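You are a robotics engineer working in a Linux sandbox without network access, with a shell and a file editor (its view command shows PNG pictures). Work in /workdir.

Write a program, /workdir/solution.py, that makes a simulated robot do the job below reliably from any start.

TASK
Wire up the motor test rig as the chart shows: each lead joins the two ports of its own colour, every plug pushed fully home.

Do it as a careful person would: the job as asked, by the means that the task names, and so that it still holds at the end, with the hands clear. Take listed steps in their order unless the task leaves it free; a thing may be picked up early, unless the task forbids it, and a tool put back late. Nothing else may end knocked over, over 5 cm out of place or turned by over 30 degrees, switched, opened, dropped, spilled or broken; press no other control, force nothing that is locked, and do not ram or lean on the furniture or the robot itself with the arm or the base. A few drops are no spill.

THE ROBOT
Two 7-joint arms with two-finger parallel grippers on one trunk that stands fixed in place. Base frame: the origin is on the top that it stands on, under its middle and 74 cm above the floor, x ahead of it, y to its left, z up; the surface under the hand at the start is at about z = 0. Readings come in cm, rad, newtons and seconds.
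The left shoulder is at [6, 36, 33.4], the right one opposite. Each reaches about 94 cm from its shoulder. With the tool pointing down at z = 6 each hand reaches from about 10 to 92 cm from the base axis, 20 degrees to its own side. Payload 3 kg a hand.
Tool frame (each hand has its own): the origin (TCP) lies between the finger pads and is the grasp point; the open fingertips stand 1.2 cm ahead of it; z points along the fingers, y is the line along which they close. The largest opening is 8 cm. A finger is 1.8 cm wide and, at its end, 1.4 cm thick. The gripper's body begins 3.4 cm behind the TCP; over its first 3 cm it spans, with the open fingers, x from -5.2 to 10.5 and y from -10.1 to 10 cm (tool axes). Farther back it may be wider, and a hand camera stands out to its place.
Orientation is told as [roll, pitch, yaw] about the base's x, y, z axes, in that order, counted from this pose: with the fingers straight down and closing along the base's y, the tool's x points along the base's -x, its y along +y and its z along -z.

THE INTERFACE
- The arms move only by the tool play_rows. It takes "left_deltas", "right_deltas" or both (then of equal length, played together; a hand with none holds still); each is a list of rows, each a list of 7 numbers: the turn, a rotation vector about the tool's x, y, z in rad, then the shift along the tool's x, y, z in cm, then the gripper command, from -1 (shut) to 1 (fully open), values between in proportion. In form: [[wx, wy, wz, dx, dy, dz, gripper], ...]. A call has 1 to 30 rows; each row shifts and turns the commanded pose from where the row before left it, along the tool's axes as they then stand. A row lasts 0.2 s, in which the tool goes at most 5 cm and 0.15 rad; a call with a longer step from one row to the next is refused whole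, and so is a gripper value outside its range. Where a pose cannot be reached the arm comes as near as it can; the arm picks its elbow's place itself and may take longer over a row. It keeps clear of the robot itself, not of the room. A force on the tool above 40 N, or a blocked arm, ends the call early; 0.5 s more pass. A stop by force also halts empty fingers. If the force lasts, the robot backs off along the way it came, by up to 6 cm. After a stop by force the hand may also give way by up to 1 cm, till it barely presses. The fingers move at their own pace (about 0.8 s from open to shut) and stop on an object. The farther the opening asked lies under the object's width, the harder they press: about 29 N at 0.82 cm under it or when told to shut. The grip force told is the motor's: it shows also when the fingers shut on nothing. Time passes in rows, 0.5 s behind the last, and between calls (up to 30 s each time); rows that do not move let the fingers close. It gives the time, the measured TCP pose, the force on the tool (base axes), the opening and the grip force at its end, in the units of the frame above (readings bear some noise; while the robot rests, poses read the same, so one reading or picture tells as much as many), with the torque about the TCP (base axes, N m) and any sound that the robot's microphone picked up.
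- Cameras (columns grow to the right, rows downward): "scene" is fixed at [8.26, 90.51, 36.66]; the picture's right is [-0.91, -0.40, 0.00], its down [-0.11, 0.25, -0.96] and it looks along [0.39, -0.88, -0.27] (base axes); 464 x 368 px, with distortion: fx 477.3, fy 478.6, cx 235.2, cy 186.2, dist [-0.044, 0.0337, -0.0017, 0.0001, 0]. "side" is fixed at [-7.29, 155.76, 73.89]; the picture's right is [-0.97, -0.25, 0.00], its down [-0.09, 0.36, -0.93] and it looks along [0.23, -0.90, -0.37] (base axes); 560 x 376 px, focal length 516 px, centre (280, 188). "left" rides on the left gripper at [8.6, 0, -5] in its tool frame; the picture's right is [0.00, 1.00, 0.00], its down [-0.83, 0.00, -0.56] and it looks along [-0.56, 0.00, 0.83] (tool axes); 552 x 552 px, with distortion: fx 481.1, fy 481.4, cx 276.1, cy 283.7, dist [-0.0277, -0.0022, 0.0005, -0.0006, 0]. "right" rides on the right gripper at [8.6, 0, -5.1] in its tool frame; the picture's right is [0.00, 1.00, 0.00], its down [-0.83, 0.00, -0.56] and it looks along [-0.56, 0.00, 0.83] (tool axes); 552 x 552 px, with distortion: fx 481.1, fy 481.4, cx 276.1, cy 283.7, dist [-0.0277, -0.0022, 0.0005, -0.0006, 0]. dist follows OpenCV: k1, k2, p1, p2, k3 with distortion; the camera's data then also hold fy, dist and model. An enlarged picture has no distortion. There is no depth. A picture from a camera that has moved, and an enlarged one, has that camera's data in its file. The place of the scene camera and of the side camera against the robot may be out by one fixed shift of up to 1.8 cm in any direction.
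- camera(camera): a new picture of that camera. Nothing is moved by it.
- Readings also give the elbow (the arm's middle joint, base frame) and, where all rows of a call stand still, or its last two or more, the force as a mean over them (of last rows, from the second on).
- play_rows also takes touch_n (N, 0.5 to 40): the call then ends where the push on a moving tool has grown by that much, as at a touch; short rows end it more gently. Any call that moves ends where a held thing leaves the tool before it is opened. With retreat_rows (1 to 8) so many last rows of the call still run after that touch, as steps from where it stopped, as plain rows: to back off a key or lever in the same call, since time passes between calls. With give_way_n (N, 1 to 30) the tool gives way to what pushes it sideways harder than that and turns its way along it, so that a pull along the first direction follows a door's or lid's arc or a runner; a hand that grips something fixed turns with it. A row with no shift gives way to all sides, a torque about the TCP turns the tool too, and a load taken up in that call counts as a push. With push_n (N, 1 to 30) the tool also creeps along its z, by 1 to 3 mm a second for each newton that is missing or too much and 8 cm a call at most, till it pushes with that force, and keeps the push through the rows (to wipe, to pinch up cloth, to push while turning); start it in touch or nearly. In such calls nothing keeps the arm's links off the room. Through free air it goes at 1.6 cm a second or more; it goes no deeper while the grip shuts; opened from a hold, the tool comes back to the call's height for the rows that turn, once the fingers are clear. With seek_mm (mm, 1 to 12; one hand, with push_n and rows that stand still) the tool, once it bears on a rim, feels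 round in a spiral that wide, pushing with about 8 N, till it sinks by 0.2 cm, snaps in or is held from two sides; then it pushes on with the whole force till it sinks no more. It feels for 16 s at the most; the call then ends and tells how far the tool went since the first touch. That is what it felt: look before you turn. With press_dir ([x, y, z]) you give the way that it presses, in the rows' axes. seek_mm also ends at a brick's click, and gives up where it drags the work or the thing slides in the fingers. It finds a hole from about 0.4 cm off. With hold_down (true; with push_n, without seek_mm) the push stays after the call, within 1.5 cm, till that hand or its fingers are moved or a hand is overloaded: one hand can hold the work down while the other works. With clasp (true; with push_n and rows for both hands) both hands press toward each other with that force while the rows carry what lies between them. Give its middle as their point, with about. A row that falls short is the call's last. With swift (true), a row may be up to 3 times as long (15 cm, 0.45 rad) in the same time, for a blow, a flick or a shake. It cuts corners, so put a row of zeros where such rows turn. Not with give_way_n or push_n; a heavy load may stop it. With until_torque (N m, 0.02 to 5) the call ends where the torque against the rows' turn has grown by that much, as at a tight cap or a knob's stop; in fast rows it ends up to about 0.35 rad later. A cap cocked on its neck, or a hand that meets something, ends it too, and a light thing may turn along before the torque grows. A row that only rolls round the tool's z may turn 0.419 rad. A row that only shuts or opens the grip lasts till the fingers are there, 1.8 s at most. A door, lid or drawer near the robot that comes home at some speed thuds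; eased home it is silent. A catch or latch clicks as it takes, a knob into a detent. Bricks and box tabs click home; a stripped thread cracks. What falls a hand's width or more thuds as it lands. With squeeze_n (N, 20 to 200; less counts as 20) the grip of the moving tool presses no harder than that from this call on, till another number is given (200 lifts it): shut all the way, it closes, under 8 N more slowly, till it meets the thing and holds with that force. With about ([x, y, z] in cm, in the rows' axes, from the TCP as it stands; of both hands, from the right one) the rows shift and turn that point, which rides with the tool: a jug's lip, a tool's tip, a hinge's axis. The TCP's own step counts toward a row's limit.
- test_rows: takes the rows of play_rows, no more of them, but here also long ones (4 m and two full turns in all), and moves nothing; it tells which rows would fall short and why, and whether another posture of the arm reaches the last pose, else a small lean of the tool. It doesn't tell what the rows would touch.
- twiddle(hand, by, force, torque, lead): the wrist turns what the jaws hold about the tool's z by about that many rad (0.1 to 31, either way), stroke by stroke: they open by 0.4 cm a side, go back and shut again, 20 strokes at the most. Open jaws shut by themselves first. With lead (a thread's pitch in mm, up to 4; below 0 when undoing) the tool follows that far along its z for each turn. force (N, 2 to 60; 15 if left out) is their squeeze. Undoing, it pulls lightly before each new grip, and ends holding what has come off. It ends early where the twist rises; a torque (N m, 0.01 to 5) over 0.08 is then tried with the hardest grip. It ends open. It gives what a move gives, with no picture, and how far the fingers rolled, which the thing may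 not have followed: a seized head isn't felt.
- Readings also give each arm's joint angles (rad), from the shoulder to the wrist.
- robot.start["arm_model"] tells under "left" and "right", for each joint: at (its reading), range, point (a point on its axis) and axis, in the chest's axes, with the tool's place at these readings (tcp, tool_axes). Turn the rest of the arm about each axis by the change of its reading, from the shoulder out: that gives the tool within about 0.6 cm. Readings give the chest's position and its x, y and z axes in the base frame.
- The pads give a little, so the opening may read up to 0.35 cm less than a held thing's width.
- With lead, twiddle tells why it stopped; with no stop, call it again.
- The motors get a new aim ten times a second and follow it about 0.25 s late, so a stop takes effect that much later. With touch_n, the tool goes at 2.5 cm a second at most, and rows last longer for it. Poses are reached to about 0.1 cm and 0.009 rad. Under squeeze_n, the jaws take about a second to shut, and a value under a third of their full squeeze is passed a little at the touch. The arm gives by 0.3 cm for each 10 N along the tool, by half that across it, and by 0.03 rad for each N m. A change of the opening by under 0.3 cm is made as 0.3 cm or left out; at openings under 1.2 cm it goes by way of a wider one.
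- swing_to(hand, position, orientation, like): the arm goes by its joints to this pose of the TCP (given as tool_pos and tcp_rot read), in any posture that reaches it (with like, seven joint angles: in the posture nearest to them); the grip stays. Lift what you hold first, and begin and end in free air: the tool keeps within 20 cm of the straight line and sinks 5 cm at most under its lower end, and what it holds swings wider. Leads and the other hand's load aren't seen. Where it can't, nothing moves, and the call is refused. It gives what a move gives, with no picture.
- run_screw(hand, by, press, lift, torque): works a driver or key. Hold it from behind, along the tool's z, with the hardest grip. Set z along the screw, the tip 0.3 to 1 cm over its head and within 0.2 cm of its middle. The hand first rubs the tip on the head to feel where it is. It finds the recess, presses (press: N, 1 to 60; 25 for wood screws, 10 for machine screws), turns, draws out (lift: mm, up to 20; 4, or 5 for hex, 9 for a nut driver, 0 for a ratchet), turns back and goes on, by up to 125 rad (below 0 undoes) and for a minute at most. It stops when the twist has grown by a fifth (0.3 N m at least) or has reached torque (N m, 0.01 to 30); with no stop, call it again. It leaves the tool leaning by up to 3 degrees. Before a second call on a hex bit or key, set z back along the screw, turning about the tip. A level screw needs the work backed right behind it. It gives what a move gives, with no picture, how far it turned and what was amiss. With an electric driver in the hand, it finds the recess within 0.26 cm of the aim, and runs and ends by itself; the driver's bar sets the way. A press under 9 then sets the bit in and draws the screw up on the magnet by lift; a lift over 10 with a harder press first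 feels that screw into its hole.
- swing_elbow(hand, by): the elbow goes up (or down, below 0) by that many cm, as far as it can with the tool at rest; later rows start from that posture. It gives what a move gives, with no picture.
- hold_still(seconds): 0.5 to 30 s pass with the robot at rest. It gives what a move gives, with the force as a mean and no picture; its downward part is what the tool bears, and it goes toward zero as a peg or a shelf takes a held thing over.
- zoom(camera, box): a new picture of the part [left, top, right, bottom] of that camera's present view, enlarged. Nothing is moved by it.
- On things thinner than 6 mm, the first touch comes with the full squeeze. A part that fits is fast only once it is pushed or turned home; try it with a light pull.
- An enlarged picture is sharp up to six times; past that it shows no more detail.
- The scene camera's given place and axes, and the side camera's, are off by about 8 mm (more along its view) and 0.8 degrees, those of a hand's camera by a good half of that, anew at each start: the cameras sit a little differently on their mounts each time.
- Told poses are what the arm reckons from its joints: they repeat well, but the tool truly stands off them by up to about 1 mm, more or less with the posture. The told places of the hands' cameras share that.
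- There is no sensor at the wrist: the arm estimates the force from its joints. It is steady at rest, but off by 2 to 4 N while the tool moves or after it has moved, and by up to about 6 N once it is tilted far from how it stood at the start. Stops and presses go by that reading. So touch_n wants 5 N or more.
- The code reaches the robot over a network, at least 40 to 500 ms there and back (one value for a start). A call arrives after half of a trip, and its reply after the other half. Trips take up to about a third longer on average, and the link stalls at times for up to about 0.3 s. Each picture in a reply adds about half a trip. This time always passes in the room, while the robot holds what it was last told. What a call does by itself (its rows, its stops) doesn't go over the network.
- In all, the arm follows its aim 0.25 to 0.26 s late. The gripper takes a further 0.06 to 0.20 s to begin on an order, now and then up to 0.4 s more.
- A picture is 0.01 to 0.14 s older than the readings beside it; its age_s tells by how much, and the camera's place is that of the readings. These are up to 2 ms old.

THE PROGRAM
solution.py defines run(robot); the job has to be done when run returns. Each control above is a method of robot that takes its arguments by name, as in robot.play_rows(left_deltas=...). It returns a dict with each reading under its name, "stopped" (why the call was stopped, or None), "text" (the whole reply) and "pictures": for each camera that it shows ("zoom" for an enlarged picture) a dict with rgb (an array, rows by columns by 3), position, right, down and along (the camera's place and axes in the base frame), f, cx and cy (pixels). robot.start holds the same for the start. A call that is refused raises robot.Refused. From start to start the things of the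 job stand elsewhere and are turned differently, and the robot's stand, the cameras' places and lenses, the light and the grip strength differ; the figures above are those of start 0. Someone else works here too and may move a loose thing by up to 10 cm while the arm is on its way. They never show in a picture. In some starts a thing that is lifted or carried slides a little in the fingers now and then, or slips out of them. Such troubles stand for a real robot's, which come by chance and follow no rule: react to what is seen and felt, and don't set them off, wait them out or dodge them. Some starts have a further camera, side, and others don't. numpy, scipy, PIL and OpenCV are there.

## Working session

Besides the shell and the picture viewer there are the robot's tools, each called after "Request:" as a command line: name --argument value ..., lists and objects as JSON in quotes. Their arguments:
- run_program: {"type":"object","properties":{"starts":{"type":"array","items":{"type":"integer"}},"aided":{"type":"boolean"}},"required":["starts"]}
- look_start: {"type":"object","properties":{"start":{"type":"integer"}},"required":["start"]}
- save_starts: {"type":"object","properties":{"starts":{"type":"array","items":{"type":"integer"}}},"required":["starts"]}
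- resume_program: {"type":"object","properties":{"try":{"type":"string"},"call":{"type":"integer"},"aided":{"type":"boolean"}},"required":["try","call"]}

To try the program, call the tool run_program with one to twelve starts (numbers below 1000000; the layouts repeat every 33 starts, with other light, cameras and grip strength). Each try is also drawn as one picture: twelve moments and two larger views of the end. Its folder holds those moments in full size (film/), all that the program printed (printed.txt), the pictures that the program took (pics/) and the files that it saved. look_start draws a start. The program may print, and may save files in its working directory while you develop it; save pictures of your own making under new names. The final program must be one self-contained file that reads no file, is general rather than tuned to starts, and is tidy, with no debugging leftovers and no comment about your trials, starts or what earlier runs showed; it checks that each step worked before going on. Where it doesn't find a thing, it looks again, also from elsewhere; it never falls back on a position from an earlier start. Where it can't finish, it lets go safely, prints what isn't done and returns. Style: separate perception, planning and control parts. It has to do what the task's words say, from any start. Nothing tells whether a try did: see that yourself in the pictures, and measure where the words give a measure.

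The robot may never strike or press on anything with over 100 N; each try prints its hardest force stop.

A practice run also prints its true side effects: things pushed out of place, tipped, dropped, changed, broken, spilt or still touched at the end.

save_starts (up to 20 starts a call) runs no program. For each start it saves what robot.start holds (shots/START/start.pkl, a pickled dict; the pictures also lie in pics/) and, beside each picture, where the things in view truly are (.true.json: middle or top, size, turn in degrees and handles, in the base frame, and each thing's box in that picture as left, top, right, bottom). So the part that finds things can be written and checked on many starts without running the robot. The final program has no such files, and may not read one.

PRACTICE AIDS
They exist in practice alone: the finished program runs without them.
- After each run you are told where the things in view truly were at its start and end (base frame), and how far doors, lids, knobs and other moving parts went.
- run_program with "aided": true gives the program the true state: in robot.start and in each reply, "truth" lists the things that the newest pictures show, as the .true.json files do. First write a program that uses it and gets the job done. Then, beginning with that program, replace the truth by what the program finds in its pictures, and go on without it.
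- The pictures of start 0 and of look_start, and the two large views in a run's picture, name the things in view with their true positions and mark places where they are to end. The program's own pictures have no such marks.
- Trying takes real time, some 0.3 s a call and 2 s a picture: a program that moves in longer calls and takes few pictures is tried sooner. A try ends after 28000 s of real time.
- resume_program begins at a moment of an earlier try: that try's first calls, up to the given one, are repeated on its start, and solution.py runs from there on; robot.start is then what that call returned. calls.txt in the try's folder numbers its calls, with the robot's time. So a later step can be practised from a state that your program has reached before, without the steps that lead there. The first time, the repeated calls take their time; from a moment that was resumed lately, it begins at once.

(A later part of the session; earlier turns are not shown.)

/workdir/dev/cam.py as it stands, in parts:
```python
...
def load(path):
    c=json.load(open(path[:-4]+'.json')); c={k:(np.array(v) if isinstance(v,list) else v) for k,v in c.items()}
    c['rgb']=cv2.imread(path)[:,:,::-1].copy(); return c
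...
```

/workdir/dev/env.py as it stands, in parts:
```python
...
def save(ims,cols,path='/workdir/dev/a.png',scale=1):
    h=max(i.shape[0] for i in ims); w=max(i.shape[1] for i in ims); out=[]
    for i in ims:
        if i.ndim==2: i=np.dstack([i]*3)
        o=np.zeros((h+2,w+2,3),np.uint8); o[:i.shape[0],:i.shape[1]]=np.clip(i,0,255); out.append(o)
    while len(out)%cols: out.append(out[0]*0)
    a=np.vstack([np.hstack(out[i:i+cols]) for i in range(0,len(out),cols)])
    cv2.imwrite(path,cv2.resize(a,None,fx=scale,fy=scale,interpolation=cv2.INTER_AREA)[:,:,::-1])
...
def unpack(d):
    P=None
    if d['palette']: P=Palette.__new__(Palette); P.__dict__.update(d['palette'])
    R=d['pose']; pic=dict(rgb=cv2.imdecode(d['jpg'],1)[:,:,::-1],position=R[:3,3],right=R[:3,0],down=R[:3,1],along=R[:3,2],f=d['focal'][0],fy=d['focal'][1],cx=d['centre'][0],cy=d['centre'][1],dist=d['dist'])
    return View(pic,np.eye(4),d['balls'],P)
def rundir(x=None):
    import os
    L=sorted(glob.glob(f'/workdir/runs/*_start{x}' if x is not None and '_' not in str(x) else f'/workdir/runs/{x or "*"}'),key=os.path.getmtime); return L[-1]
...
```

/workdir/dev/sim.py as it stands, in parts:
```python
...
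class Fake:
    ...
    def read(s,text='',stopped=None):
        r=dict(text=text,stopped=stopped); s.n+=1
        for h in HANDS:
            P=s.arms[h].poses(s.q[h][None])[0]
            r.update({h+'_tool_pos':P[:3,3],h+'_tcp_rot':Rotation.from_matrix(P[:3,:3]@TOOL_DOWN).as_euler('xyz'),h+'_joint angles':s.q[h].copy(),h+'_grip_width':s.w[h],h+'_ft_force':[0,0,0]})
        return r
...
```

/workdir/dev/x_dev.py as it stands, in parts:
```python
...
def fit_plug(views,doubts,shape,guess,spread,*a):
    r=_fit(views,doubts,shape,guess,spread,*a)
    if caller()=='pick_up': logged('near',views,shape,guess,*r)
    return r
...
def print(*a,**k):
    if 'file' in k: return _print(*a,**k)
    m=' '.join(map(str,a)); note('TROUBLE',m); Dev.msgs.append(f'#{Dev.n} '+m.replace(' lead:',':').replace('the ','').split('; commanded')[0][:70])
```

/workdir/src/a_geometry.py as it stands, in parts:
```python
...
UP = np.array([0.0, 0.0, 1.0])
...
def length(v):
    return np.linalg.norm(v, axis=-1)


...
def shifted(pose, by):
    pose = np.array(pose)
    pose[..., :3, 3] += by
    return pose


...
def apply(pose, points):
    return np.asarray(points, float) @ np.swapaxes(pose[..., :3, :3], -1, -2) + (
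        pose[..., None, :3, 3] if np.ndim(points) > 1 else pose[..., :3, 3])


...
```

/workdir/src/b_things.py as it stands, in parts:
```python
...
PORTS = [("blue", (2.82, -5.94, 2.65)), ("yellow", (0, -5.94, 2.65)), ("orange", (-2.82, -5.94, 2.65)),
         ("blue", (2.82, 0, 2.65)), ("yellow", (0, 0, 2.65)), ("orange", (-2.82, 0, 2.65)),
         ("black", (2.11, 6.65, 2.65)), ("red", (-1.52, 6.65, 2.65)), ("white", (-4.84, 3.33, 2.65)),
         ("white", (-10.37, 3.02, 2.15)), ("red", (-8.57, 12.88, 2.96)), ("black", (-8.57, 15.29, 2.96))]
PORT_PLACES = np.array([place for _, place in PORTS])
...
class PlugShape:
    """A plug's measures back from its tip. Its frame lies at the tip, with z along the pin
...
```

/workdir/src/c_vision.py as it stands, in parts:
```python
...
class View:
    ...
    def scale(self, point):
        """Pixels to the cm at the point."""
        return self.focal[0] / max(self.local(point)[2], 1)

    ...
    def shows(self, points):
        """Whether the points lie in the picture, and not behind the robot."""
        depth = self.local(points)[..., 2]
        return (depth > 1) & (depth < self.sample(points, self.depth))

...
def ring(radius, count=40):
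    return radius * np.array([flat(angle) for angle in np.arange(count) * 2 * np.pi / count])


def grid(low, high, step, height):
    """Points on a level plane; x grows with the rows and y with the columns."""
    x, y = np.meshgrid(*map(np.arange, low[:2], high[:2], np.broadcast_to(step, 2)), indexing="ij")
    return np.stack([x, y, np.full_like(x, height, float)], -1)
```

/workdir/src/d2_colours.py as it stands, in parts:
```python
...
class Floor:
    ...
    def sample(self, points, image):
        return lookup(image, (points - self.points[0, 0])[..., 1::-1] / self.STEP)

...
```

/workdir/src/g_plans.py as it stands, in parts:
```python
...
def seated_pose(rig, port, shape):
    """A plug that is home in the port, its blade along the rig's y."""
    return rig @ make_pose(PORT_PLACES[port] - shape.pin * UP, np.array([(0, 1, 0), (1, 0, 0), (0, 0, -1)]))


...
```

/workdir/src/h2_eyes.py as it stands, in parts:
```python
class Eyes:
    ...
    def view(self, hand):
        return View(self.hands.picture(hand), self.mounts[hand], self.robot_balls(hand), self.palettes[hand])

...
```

```bash
cd /workdir && cat dev/env.py | head -60; ls; ls tries 2>/dev/null | tail -12; cat dev/fin.py; cat dev/zs.py
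```

```text
import sys,glob,pickle,json,time
for _p in sorted(glob.glob('/workdir/src/*.py')): exec(compile(open(_p).read(),_p,'exec'))
np.set_printoptions(precision=2,suppress=True,linewidth=170)
def start(k): return pickle.load(open(f'/workdir/shots/{k}/start.pkl','rb'))
def loadpic(path):
    c=json.load(open(path[:-4]+'.json')); c['rgb']=cv2.imread(path)[:,:,::-1].copy(); return c
def survey(k):
    return pickle.load(open(sorted(glob.glob(f'/workdir/runs/*_start{k}/survey.pkl'))[-1],'rb'))
def save(ims,cols,path='/workdir/dev/a.png',scale=1):
    h=max(i.shape[0] for i in ims); w=max(i.shape[1] for i in ims); out=[]
    for i in ims:
        if i.ndim==2: i=np.dstack([i]*3)
        o=np.zeros((h+2,w+2,3),np.uint8); o[:i.shape[0],:i.shape[1]]=np.clip(i,0,255); out.append(o)
    while len(out)%cols: out.append(out[0]*0)
    a=np.vstack([np.hstack(out[i:i+cols]) for i in range(0,len(out),cols)])
    cv2.imwrite(path,cv2.resize(a,None,fx=scale,fy=scale,interpolation=cv2.INTER_AREA)[:,:,::-1])
def own_balls(tool,opening):
    b=finger_balls(opening); return apply(tool,b[:,:3]),b[:,3]+0.15
CAL=pickle.load(open('/workdir/dev/cal.pkl','rb'))
def views_of(k,tags=('over',)):
    L=survey(k); P={h:Palette(View(p,CAL[k][h][0],own_balls(T,8)),CAL[k][h][1]) for t,h,p,_,T in L if t=='mid'}
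    return [View(p,CAL[k][h][0],own_balls(T,8),P[h]) for t,h,p,_,T in L if t in tags]
def true_plugs(k):
    T={}
    for l in survey(k):
        for t in l[3]:
            if t['name'].endswith('plug'): T[(t['name'],tuple(t['centre']))]=t
    return list(T.values())

def room_of(k,V=None):
    room=Room(); room.rig=CAL[k]['left'][1]; F=Floor()
    for v in (V or views_of(k))[::-1]: F.take_in(v,room)
    room.chart=find_chart(F); return room,F
def draw_plug(im,v,sh,pose,S=1,col=(255,0,255)):
    for rings in ([(sh.pin,sh.radius),(sh.shoulder,sh.radius),(sh.neck,.25)],[(0.05,.13),(.2,.2),(sh.pin,.2)]):
        p,_=outline(v,pose,np.concatenate([ring(r,32)-b*UP for b,r in rings])); u=(v.project(apply(pose,p))+.5)*S-.5
        for x in u: cv2.circle(im,np.round(x).astype(int).tolist(),1,col,-1)
def unpack(d):
    P=None
    if d['palette']: P=Palette.__new__(Palette); P.__dict__.update(d['palette'])
    R=d['pose']; pic=dict(rgb=cv2.imdecode(d['jpg'],1)[:,:,::-1],position=R[:3,3],right=R[:3,0],down=R[:3,1],along=R[:3,2],f=d['focal'][0],fy=d['focal'][1],cx=d['centre'][0],cy=d['centre'][1],dist=d['dist'])
    return View(pic,np.eye(4),d['balls'],P)
def rundir(x=None):
    import os
    L=sorted(glob.glob(f'/workdir/runs/*_start{x}' if x is not None and '_' not in str(x) else f'/workdir/runs/{x or "*"}'),key=os.path.getmtime); return L[-1]
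def fits_of(x=None): return pickle.load(open(rundir(x)+'/fits.pkl','rb'))
def picmap(d):
    import os,re
    P=sorted((p for p in glob.glob(d+'/pics/*.png') if not os.path.basename(p).startswith('000_')),key=lambda p:int(os.path.basename(p).split('_')[0]))
    N=[int(m[1]) for l in open(d+'/log.txt') if (m:=re.match(r'\s+#(\d+) (camera|zoom)',l)) and 'REFUSED' not in l]
    return dict(zip(N,P[len(P)-len(N):]))
dev
pics
runs
shots
solution.py
src
start0
exec(open('/workdir/dev/env.py').read())
for d in sorted(glob.glob(f'/workdir/runs/{sys.argv[1]}')):
    try: rigs,V,seated=pickle.load(open(d+'/ports.pkl','rb'))
    except Exception: continue
    T={}
    for v in V[-9:]:
        for t in v['truth'] or ():
            p=length((apply(rigs['left'],PORT_PLACES)-t['centre'])[:,:2])
            if 'plug' in t['name'] and p.min()<.7 and t['tilt']<20: T[int(p.argmin())]=t
    if V: print(d.split('/')[-1],' '.join(f"{i}:{T[i]['foot_top_z'][0]:.1f},{T[i]['centre'][2]:.1f},{T[i]['foot_top_z'][1]:.1f}" for i in sorted(T) if len(sys.argv)<3 or i in (8,9)),'| unseen',[int(i) for i in seated if i not in T],'open',[i for i in range(12) if i not in seated])
if len(sys.argv)>2: print({t['name'] for v in V for t in v['truth']})
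exec(open('/workdir/dev/env.py').read())
import re
for d in sorted(glob.glob(f'/workdir/runs/{sys.argv[1]}')):
    rigs,V,seated=pickle.load(open(d+'/ports.pkl','rb')); F=pickle.load(open(d+'/fits.pkl','rb'))
    W=sorted([v for f in F for v in f['views']]+V,key=lambda v:v['n']); H={}
    for v in W:
        for t in v['truth'] or ():
            p=length((apply(rigs['left'],PORT_PLACES)-t['centre'])[:,:2]); i=int(p.argmin()); z=round(t['centre'][2]-PORT_PLACES[i][2]-1.05,1)
            if 'plug' in t['name'] and p.min()<.5 and t['tilt']<20 and z<1.2 and (i not in H or H[i][-1][1]!=z): H.setdefault(i,[]).append((v['n'],z))
    print(d.split('/')[-1],{i:[(n,float(z)) for n,z in h] for i,h in H.items() if any(z>0 for _,z in h)})
```

```bash
cd /workdir && ls runs | tail -30 | tr '\n' ' '; cat > dev/pv.py <<'E'
exec(open('/workdir/dev/env.py').read())
ims=[]
for r in sys.argv[1:]:
    rigs,V,seated=pickle.load(open(rundir(r)+'/ports.pkl','rb'))
    print(r,len(V),sorted(map(int,seated)))
    ims+=[cv2.resize(unpack(v).image,(400,400)) for v in V[-9:][0::3]]
save(ims,3)
E
python3 dev/pv.py 056_start13 056_start10 056_start2
```

```text
046_start5 046_start8 046_start9 047_start3 048_start0 048_start2 048_start4 048_start5 048_start8 048_start9 049_start4 050_start4 051_start4 052_start0 052_start4 052_start8 053_start4 054_start4 055_start4 056_start0 056_start10 056_start11 056_start13 056_start2 056_start5 056_start8 056_start9 057_start13 058_start10 059_start10 056_start13 9 [0, 1, 2, 3, 4, 5, 6, 7, 8, 9, 10, 11]
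056_start10 9 [0, 1, 2, 3, 4, 5, 6, 7, 8, 9, 10, 11]
056_start2 18 [0, 1, 2, 3, 4, 5, 6, 7, 8, 9, 10, 11]
```

View /workdir/dev/a.png

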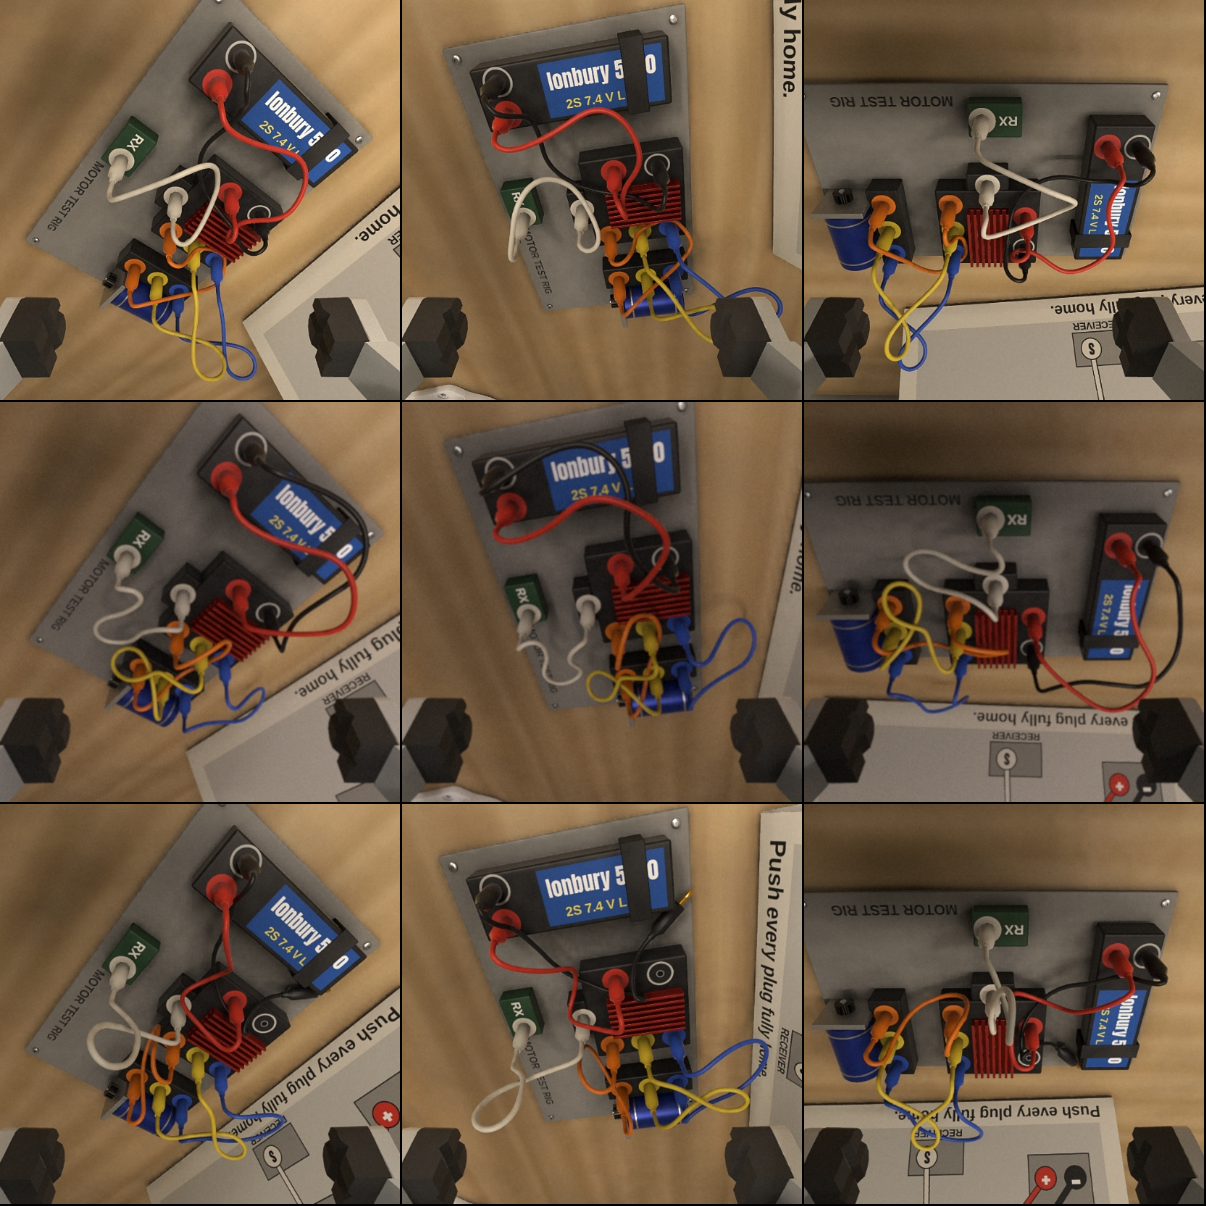

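```bash
cd /workdir && cat > dev/pv2.py <<'E'
exec(open('/workdir/dev/env.py').read())
ims=[]
for r in sys.argv[1:]:
    rigs,V,seated=pickle.load(open(rundir(r)+'/ports.pkl','rb'))
    V=[unpack(v) for v in V[:9]]
    for k in range(3):
        for i,p in enumerate(apply(rigs['left'],PORT_PLACES)):
            v=V[3*k+(1 if i<6 or i==8 else 2)]
            if not v.shows(p+ring(1.2)).all(): v=V[3*k]
            ims.append(v.sample(p+grid((-1.4,-1.4),(1.4,1.4),0.03,0)))
save(ims,12)
E
python3 dev/pv2.py 056_start0 056_start9 056_start2 056_start8
```

```text
(no output)
```

View /workdir/dev/a.png

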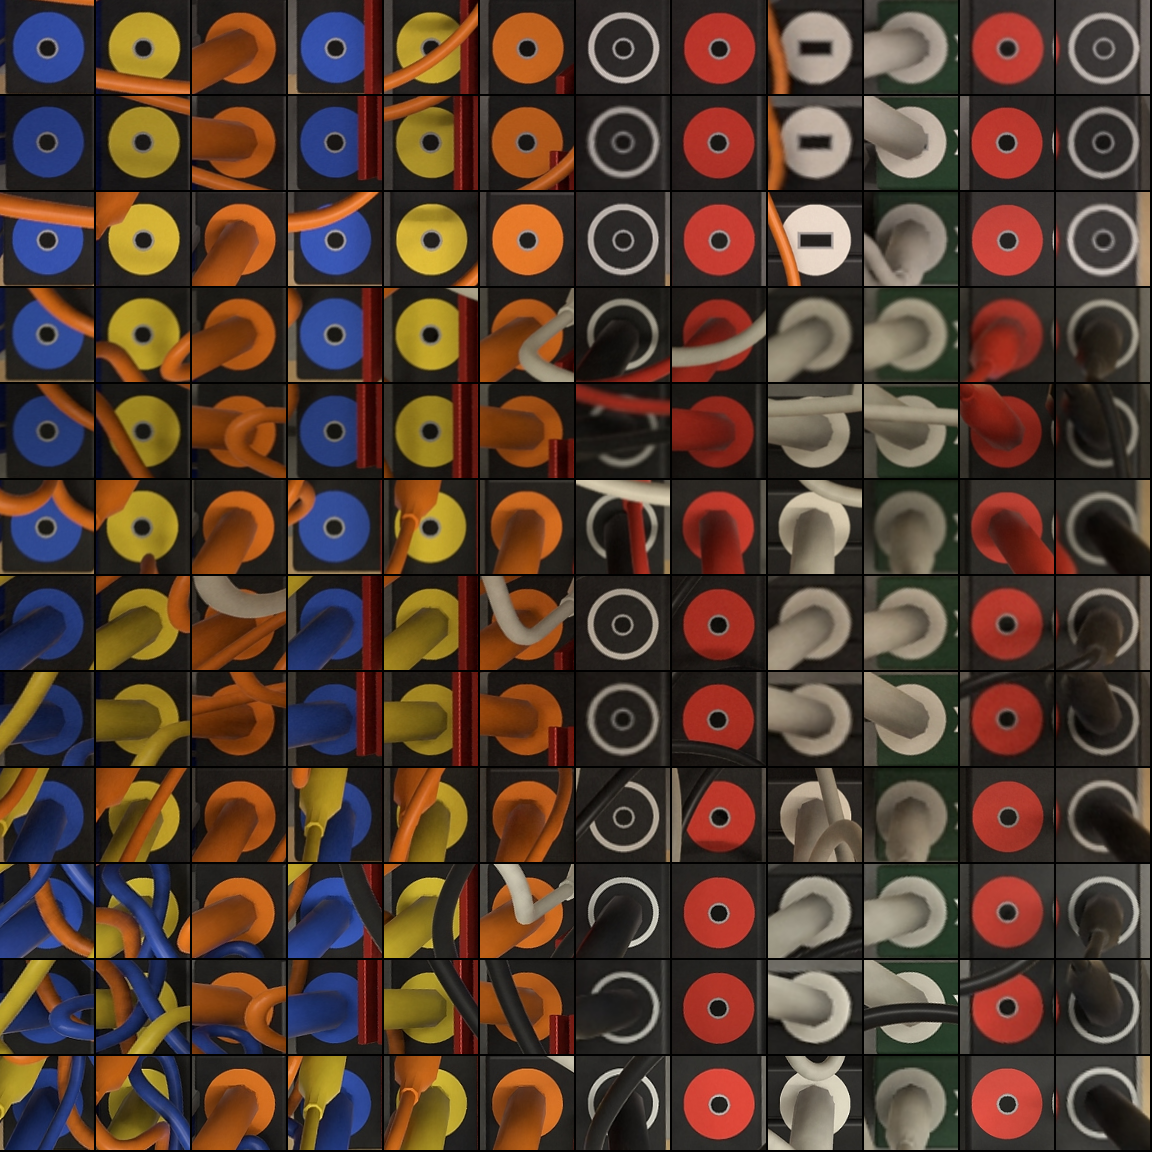

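```bash
cd /workdir && cat >> src/d1_rig.py <<'E'


def hole_contrast(view, rig, port, keyed):
    """How much darker a port's hole looks than its rim, in most directions; about 0 where a plug hides it."""
    rays = ring(1.0, 16)
    inner, outer = (rays * size for size in (((0.05, 0.25, 0), (0.3, 0.68, 0)) if keyed else (0.08, 0.26)))
    middles = PORT_PLACES[port] + grid((-0.1, -0.1), (0.11, 0.11), 0.033, 0).reshape(-1, 1, 3)
    hole, rim = (view.sample(apply(rig, middles + spots)).max(-1) for spots in (inner, outer))
    return np.quantile(np.log((rim + 10) / (hole + 10)), 0.2, axis=1).max() * view.shows(apply(rig, PORT_PLACES[port]))
E
cat > dev/pv3.py <<'E'
exec(open('/workdir/dev/env.py').read())
E,F=[],[]
for d in sorted(glob.glob('/workdir/runs/0[45]*/ports.pkl')):
    try: rigs,P,seated=pickle.load(open(d,'rb'))
    except Exception: continue
    for k in range(0,len(P)-8,9):
        V=[unpack(v) for v in P[k:k+9]]; rig=rigs['left']; full=set()
        for v in P[k:k+9]:
            for t in v['truth'] or ():
                p=length((apply(rig,PORT_PLACES)-t['centre'])[:,:2]); i=int(p.argmin())
                if 'plug' in t['name'] and p.min()<.5 and t['tilt']<20 and t['centre'][2]<PORT_PLACES[i][2]+2: full.add(i)
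        for i in range(12):
            s=np.array([hole_contrast(v,rig,i,i in(8,9)) for v in V])
            (F if i in full else E).append((round(s.max(),2),round(s[0::3].max(),2),d.split('/')[3],k,i,s))
print(len(E),len(F))
for e in sorted(E,key=lambda e:e[0])[:10]: print('empty',*e)
for e in sorted(F,key=lambda e:-e[0])[:6]: print('full',*e)
print('wide only: empty',sorted(float(e[1]) for e in E)[:14],'full',sorted(float(e[1]) for e in F)[-6:])
E
python3 dev/pv3.py
```

```text
94 134
empty 0.0 -0.04 043_start7 0 9 [-0.05 -0.    0.   -0.04  0.   -0.01 -0.1   0.   -0.02]
empty 0.0 -0.02 048_start4 0 9 [-0.04  0.   -0.   -0.28 -0.   -0.2  -0.02  0.   -0.03]
empty 0.0 -0.07 048_start8 0 9 [-0.07 -0.   -0.   -0.11 -0.   -0.08 -0.13  0.   -0.04]
empty -0.0 -0.03 048_start9 0 9 [-0.06  0.    0.   -0.04 -0.   -0.15 -0.03 -0.   -0.05]
empty 0.0 -0.05 056_start11 0 9 [-0.05  0.    0.   -0.08 -0.   -0.08 -0.07  0.    0.  ]
empty -0.0 -0.05 056_start13 0 9 [-0.05 -0.    0.   -0.11 -0.   -0.08 -0.13 -0.   -0.06]
empty -0.0 -0.07 056_start2 9 9 [-0.07  0.    0.   -0.09  0.   -0.06 -0.1  -0.   -0.01]
empty 0.03 -0.02 056_start8 0 8 [-0.14 -0.07 -0.06 -0.09 -0.05 -0.05 -0.02  0.03  0.03]
empty 0.04 0.04 056_start2 0 9 [-0.03  0.   -0.   -0.06 -0.   -0.05  0.04 -0.    0.02]
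empty 0.07 0.07 056_start2 0 8 [-0.11 -0.09 -0.06 -0.04 -0.04 -0.05  0.07  0.04  0.  ]
full 0.43 0.43 056_start2 9 3 [-0.06 -0.07  0.   -0.06 -0.06 -0.    0.43  0.14 -0.  ]
full 0.38 0.38 056_start0 9 3 [-0.1  -0.06  0.   -0.05 -0.05 -0.    0.38  0.16  0.  ]
full 0.37 0.37 048_start2 0 3 [-0.06 -0.08  0.   -0.07 -0.05 -0.    0.37  0.14  0.  ]
full 0.36 0.36 056_start13 0 3 [-0.05 -0.05  0.   -0.09 -0.08 -0.    0.36  0.09  0.  ]
full 0.35 0.35 056_start10 0 3 [ 0.13  0.01  0.   -0.07 -0.05  0.    0.35  0.12  0.  ]
full 0.32 0.32 056_start8 0 3 [ 0.   -0.01  0.   -0.04 -0.05 -0.    0.32  0.07 -0.  ]
wide only: empty [-0.07000000029802322, -0.07000000029802322, -0.05000000074505806, -0.05000000074505806, -0.03999999910593033, -0.029999999329447746, -0.019999999552965164, -0.019999999552965164, -0.0, 0.029999999329447746, 0.029999999329447746, 0.03999999910593033, 0.05999999865889549, 0.07000000029802322] full [0.3199999928474426, 0.3499999940395355, 0.36000001430511475, 0.3700000047683716, 0.3799999952316284, 0.4300000071525574]
```

```bash
cd /workdir && sed -i 's/^for e in sorted(E,key=lambda e:e\[0\])\[:10\]/E=[e for e in E if e[4] not in (8,9) or e[0]>.2]\nfor e in sorted(E,key=lambda e:e[0])[:12]+[e for e in E if e[4] in (8,9)]/' dev/pv3.py && python3 dev/pv3.py | grep empty | cut -c1-150
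```

```text
empty 0.38 0.38 056_start8 0 9 [-0.08 -0.    0.    0.38  0.    0.12 -0.08  0.   -0.02]
empty 1.02 1.02 048_start8 0 4 [ 0.35 -0.01 -0.03  1.02  0.7   0.75  0.03  0.03  0.  ]
empty 1.03 0.96 048_start9 0 0 [-0.21  0.05  0.    0.62  1.03  0.    0.96  1.01 -0.  ]
empty 1.12 1.07 056_start0 0 6 [ 1.04 -0.    1.12  1.07  0.    1.03  1.   -0.    0.99]
empty 1.15 1.15 048_start0 0 5 [ 0.53  0.7   0.75  1.14  0.98  0.97  1.15  1.   -0.  ]
empty 1.16 1.11 046_start0 0 6 [-0.15 -0.    0.1   1.11  0.    1.16  0.92  0.    0.97]
empty 1.16 1.16 056_start2 0 6 [1.06 0.   1.01 1.16 0.   1.13 0.99 0.   0.92]
empty 1.17 1.17 046_start0 0 11 [ 0.68  0.    0.    1.17  0.    1.04  0.84  0.   -0.  ]
empty 1.17 1.17 048_start2 0 6 [ 1.17  0.    1.09  1.01  0.    1.06  0.9  -0.    1.08]
empty 1.18 1.18 056_start0 0 0 [1.18 1.16 0.   1.17 1.02 0.   1.17 1.04 0.  ]
empty 1.19 1.16 048_start0 0 1 [1.16 1.07 0.   1.11 1.19 0.   1.13 1.01 0.  ]
empty 1.19 1.19 056_start8 0 10 [1.19 0.   0.84 1.18 0.   0.88 1.01 0.   0.85]
empty 1.53 1.44 043_start7 0 8 [-0.03  0.03  0.02  1.07  1.53  1.52  1.44  1.45  1.49]
empty 1.74 1.72 046_start0 0 8 [1.72 1.73 1.74 1.65 1.64 1.63 1.57 1.56 1.62]
empty 1.72 1.72 046_start0 0 9 [ 1.57  0.   -0.    1.72 -0.    1.61  1.62  0.    1.69]
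empty 1.71 1.65 048_start2 0 8 [1.63 1.66 1.71 1.64 1.61 1.6  1.65 1.64 1.62]
empty 1.68 1.59 048_start2 0 9 [ 1.59 -0.    0.    0.46 -0.    0.36  1.5   0.    1.68]
empty 1.68 1.62 056_start0 0 8 [1.58 1.68 1.68 1.58 1.6  1.59 1.62 1.6  1.56]
empty 1.77 1.71 056_start0 9 8 [1.66 1.76 1.72 1.59 1.66 1.65 1.71 1.77 1.73]
empty 1.69 1.66 056_start11 0 8 [1.66 1.69 1.67 1.61 1.58 1.56 1.53 1.52 1.51]
empty 0.38 0.38 056_start8 0 9 [-0.08 -0.    0.    0.38  0.    0.12 -0.08  0.   -0.02]
wide only: empty [0.3799999952316284, 0.8999999761581421, 0.9300000071525574, 0.9599999785423279, 1.0099999904632568, 1.0199999809265137, 1.0299999713
```

```bash
cd /workdir && cat > dev/pv4.py <<'E'
exec(open('/workdir/dev/env.py').read())
R=[]
def rise(V,shape,seat):
    out=[]
    for r0 in (0,.5,1.0):
        pose,fits=fit_plug(V,[0.03]*len(V),shape,shifted(seat,r0*UP),(0.05,0.05,0.3,0.03,0.03),0.0,(0.2,0.12,0.1))
        out.append((np.mean(fits),(pose-seat)[2,3]))
    return out
for d in sorted(glob.glob('/workdir/runs/0[45]*/ports.pkl')):
    try: rigs,P,seated=pickle.load(open(d,'rb'))
    except Exception: continue
    for k in range(0,len(P)-8,9):
        V=[unpack(v) for v in P[k:k+9]]; rig=rigs['left']; full={}
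        for v in P[k:k+9]:
            for t in v['truth'] or ():
                p=length((apply(rig,PORT_PLACES)-t['centre'])[:,:2]); i=int(p.argmin())
                if 'plug' in t['name'] and p.min()<.5 and t['tilt']<20 and t['centre'][2]<PORT_PLACES[i][2]+2.5: full[i]=t['centre'][2]-PORT_PLACES[i][2]-1.05
        for i in full:
            sh=PlugShape(PORTS[i][0]); p=apply(rig,PORT_PLACES[i])+2*UP
            W=[max((v for v in V[j:j+3] if v.shows(p+ring(1.3)).all()),key=lambda v:v.scale(p),default=V[j]) for j in (0,3,6)]
            o=rise(W,sh,seated_pose(rig,i,sh)); R.append((max(o)[1]-full[i],d.split('/')[3],i,round(full[i],2),np.array(o).ravel()))
e=np.array([r[0] for r in R]); print(len(e),np.quantile(e,[0,.05,.25,.5,.75,.95,1]))
for r in sorted(R,key=lambda r:-abs(r[0]))[:10]+[r for r in R if r[3]>.12]: print(round(r[0],2),*r[1:])
E
time python3 dev/pv4.py
```

```text
134 [-0.15 -0.09 -0.    0.03  0.06  0.15  0.35]
0.35 048_start4 11 -0.01 [0.46 0.01 0.6  0.34 0.42 0.73]
0.34 056_start10 3 0.0 [0.63 0.   0.63 0.34 0.47 0.81]
0.24 056_start2 11 0.19 [0.63 0.11 0.63 0.43 0.6  0.61]
0.21 048_start2 11 0.09 [0.6  0.1  0.61 0.3  0.54 0.82]
0.2 056_start9 11 -0.01 [0.54 0.04 0.58 0.19 0.48 0.85]
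0.16 048_start2 4 0.0 [0.66 0.04 0.66 0.16 0.46 0.77]
-0.15 056_start10 11 -0.01 [ 0.55 -0.16  0.46  0.38  0.46  0.95]
0.15 048_start5 10 -0.01 [0.61 0.14 0.58 0.23 0.49 0.49]
0.14 056_start5 10 -0.01 [0.62 0.13 0.61 0.19 0.46 0.59]
0.14 056_start10 5 0.2 [0.68 0.24 0.71 0.34 0.55 0.89]
-0.07 048_start9 7 0.3 [0.71 0.23 0.67 0.3  0.52 0.94]
0.14 056_start0 7 0.2 [0.65 0.21 0.66 0.34 0.48 0.88]
0.05 056_start10 4 0.2 [0.64 0.25 0.62 0.35 0.54 0.76]
0.14 056_start10 5 0.2 [0.68 0.24 0.71 0.34 0.55 0.89]
0.12 056_start2 11 0.19 [0.59 0.14 0.62 0.31 0.49 0.84]
-0.03 056_start2 5 0.2 [0.68 0.17 0.67 0.27 0.57 0.8 ]
0.24 056_start2 11 0.19 [0.63 0.11 0.63 0.43 0.6  0.61]
-0.09 056_start2 5 0.2 [0.66 0.11 0.65 0.26 0.53 0.8 ]
real	0m20.431s
user	0m20.258s
sys	0m0.431s
```

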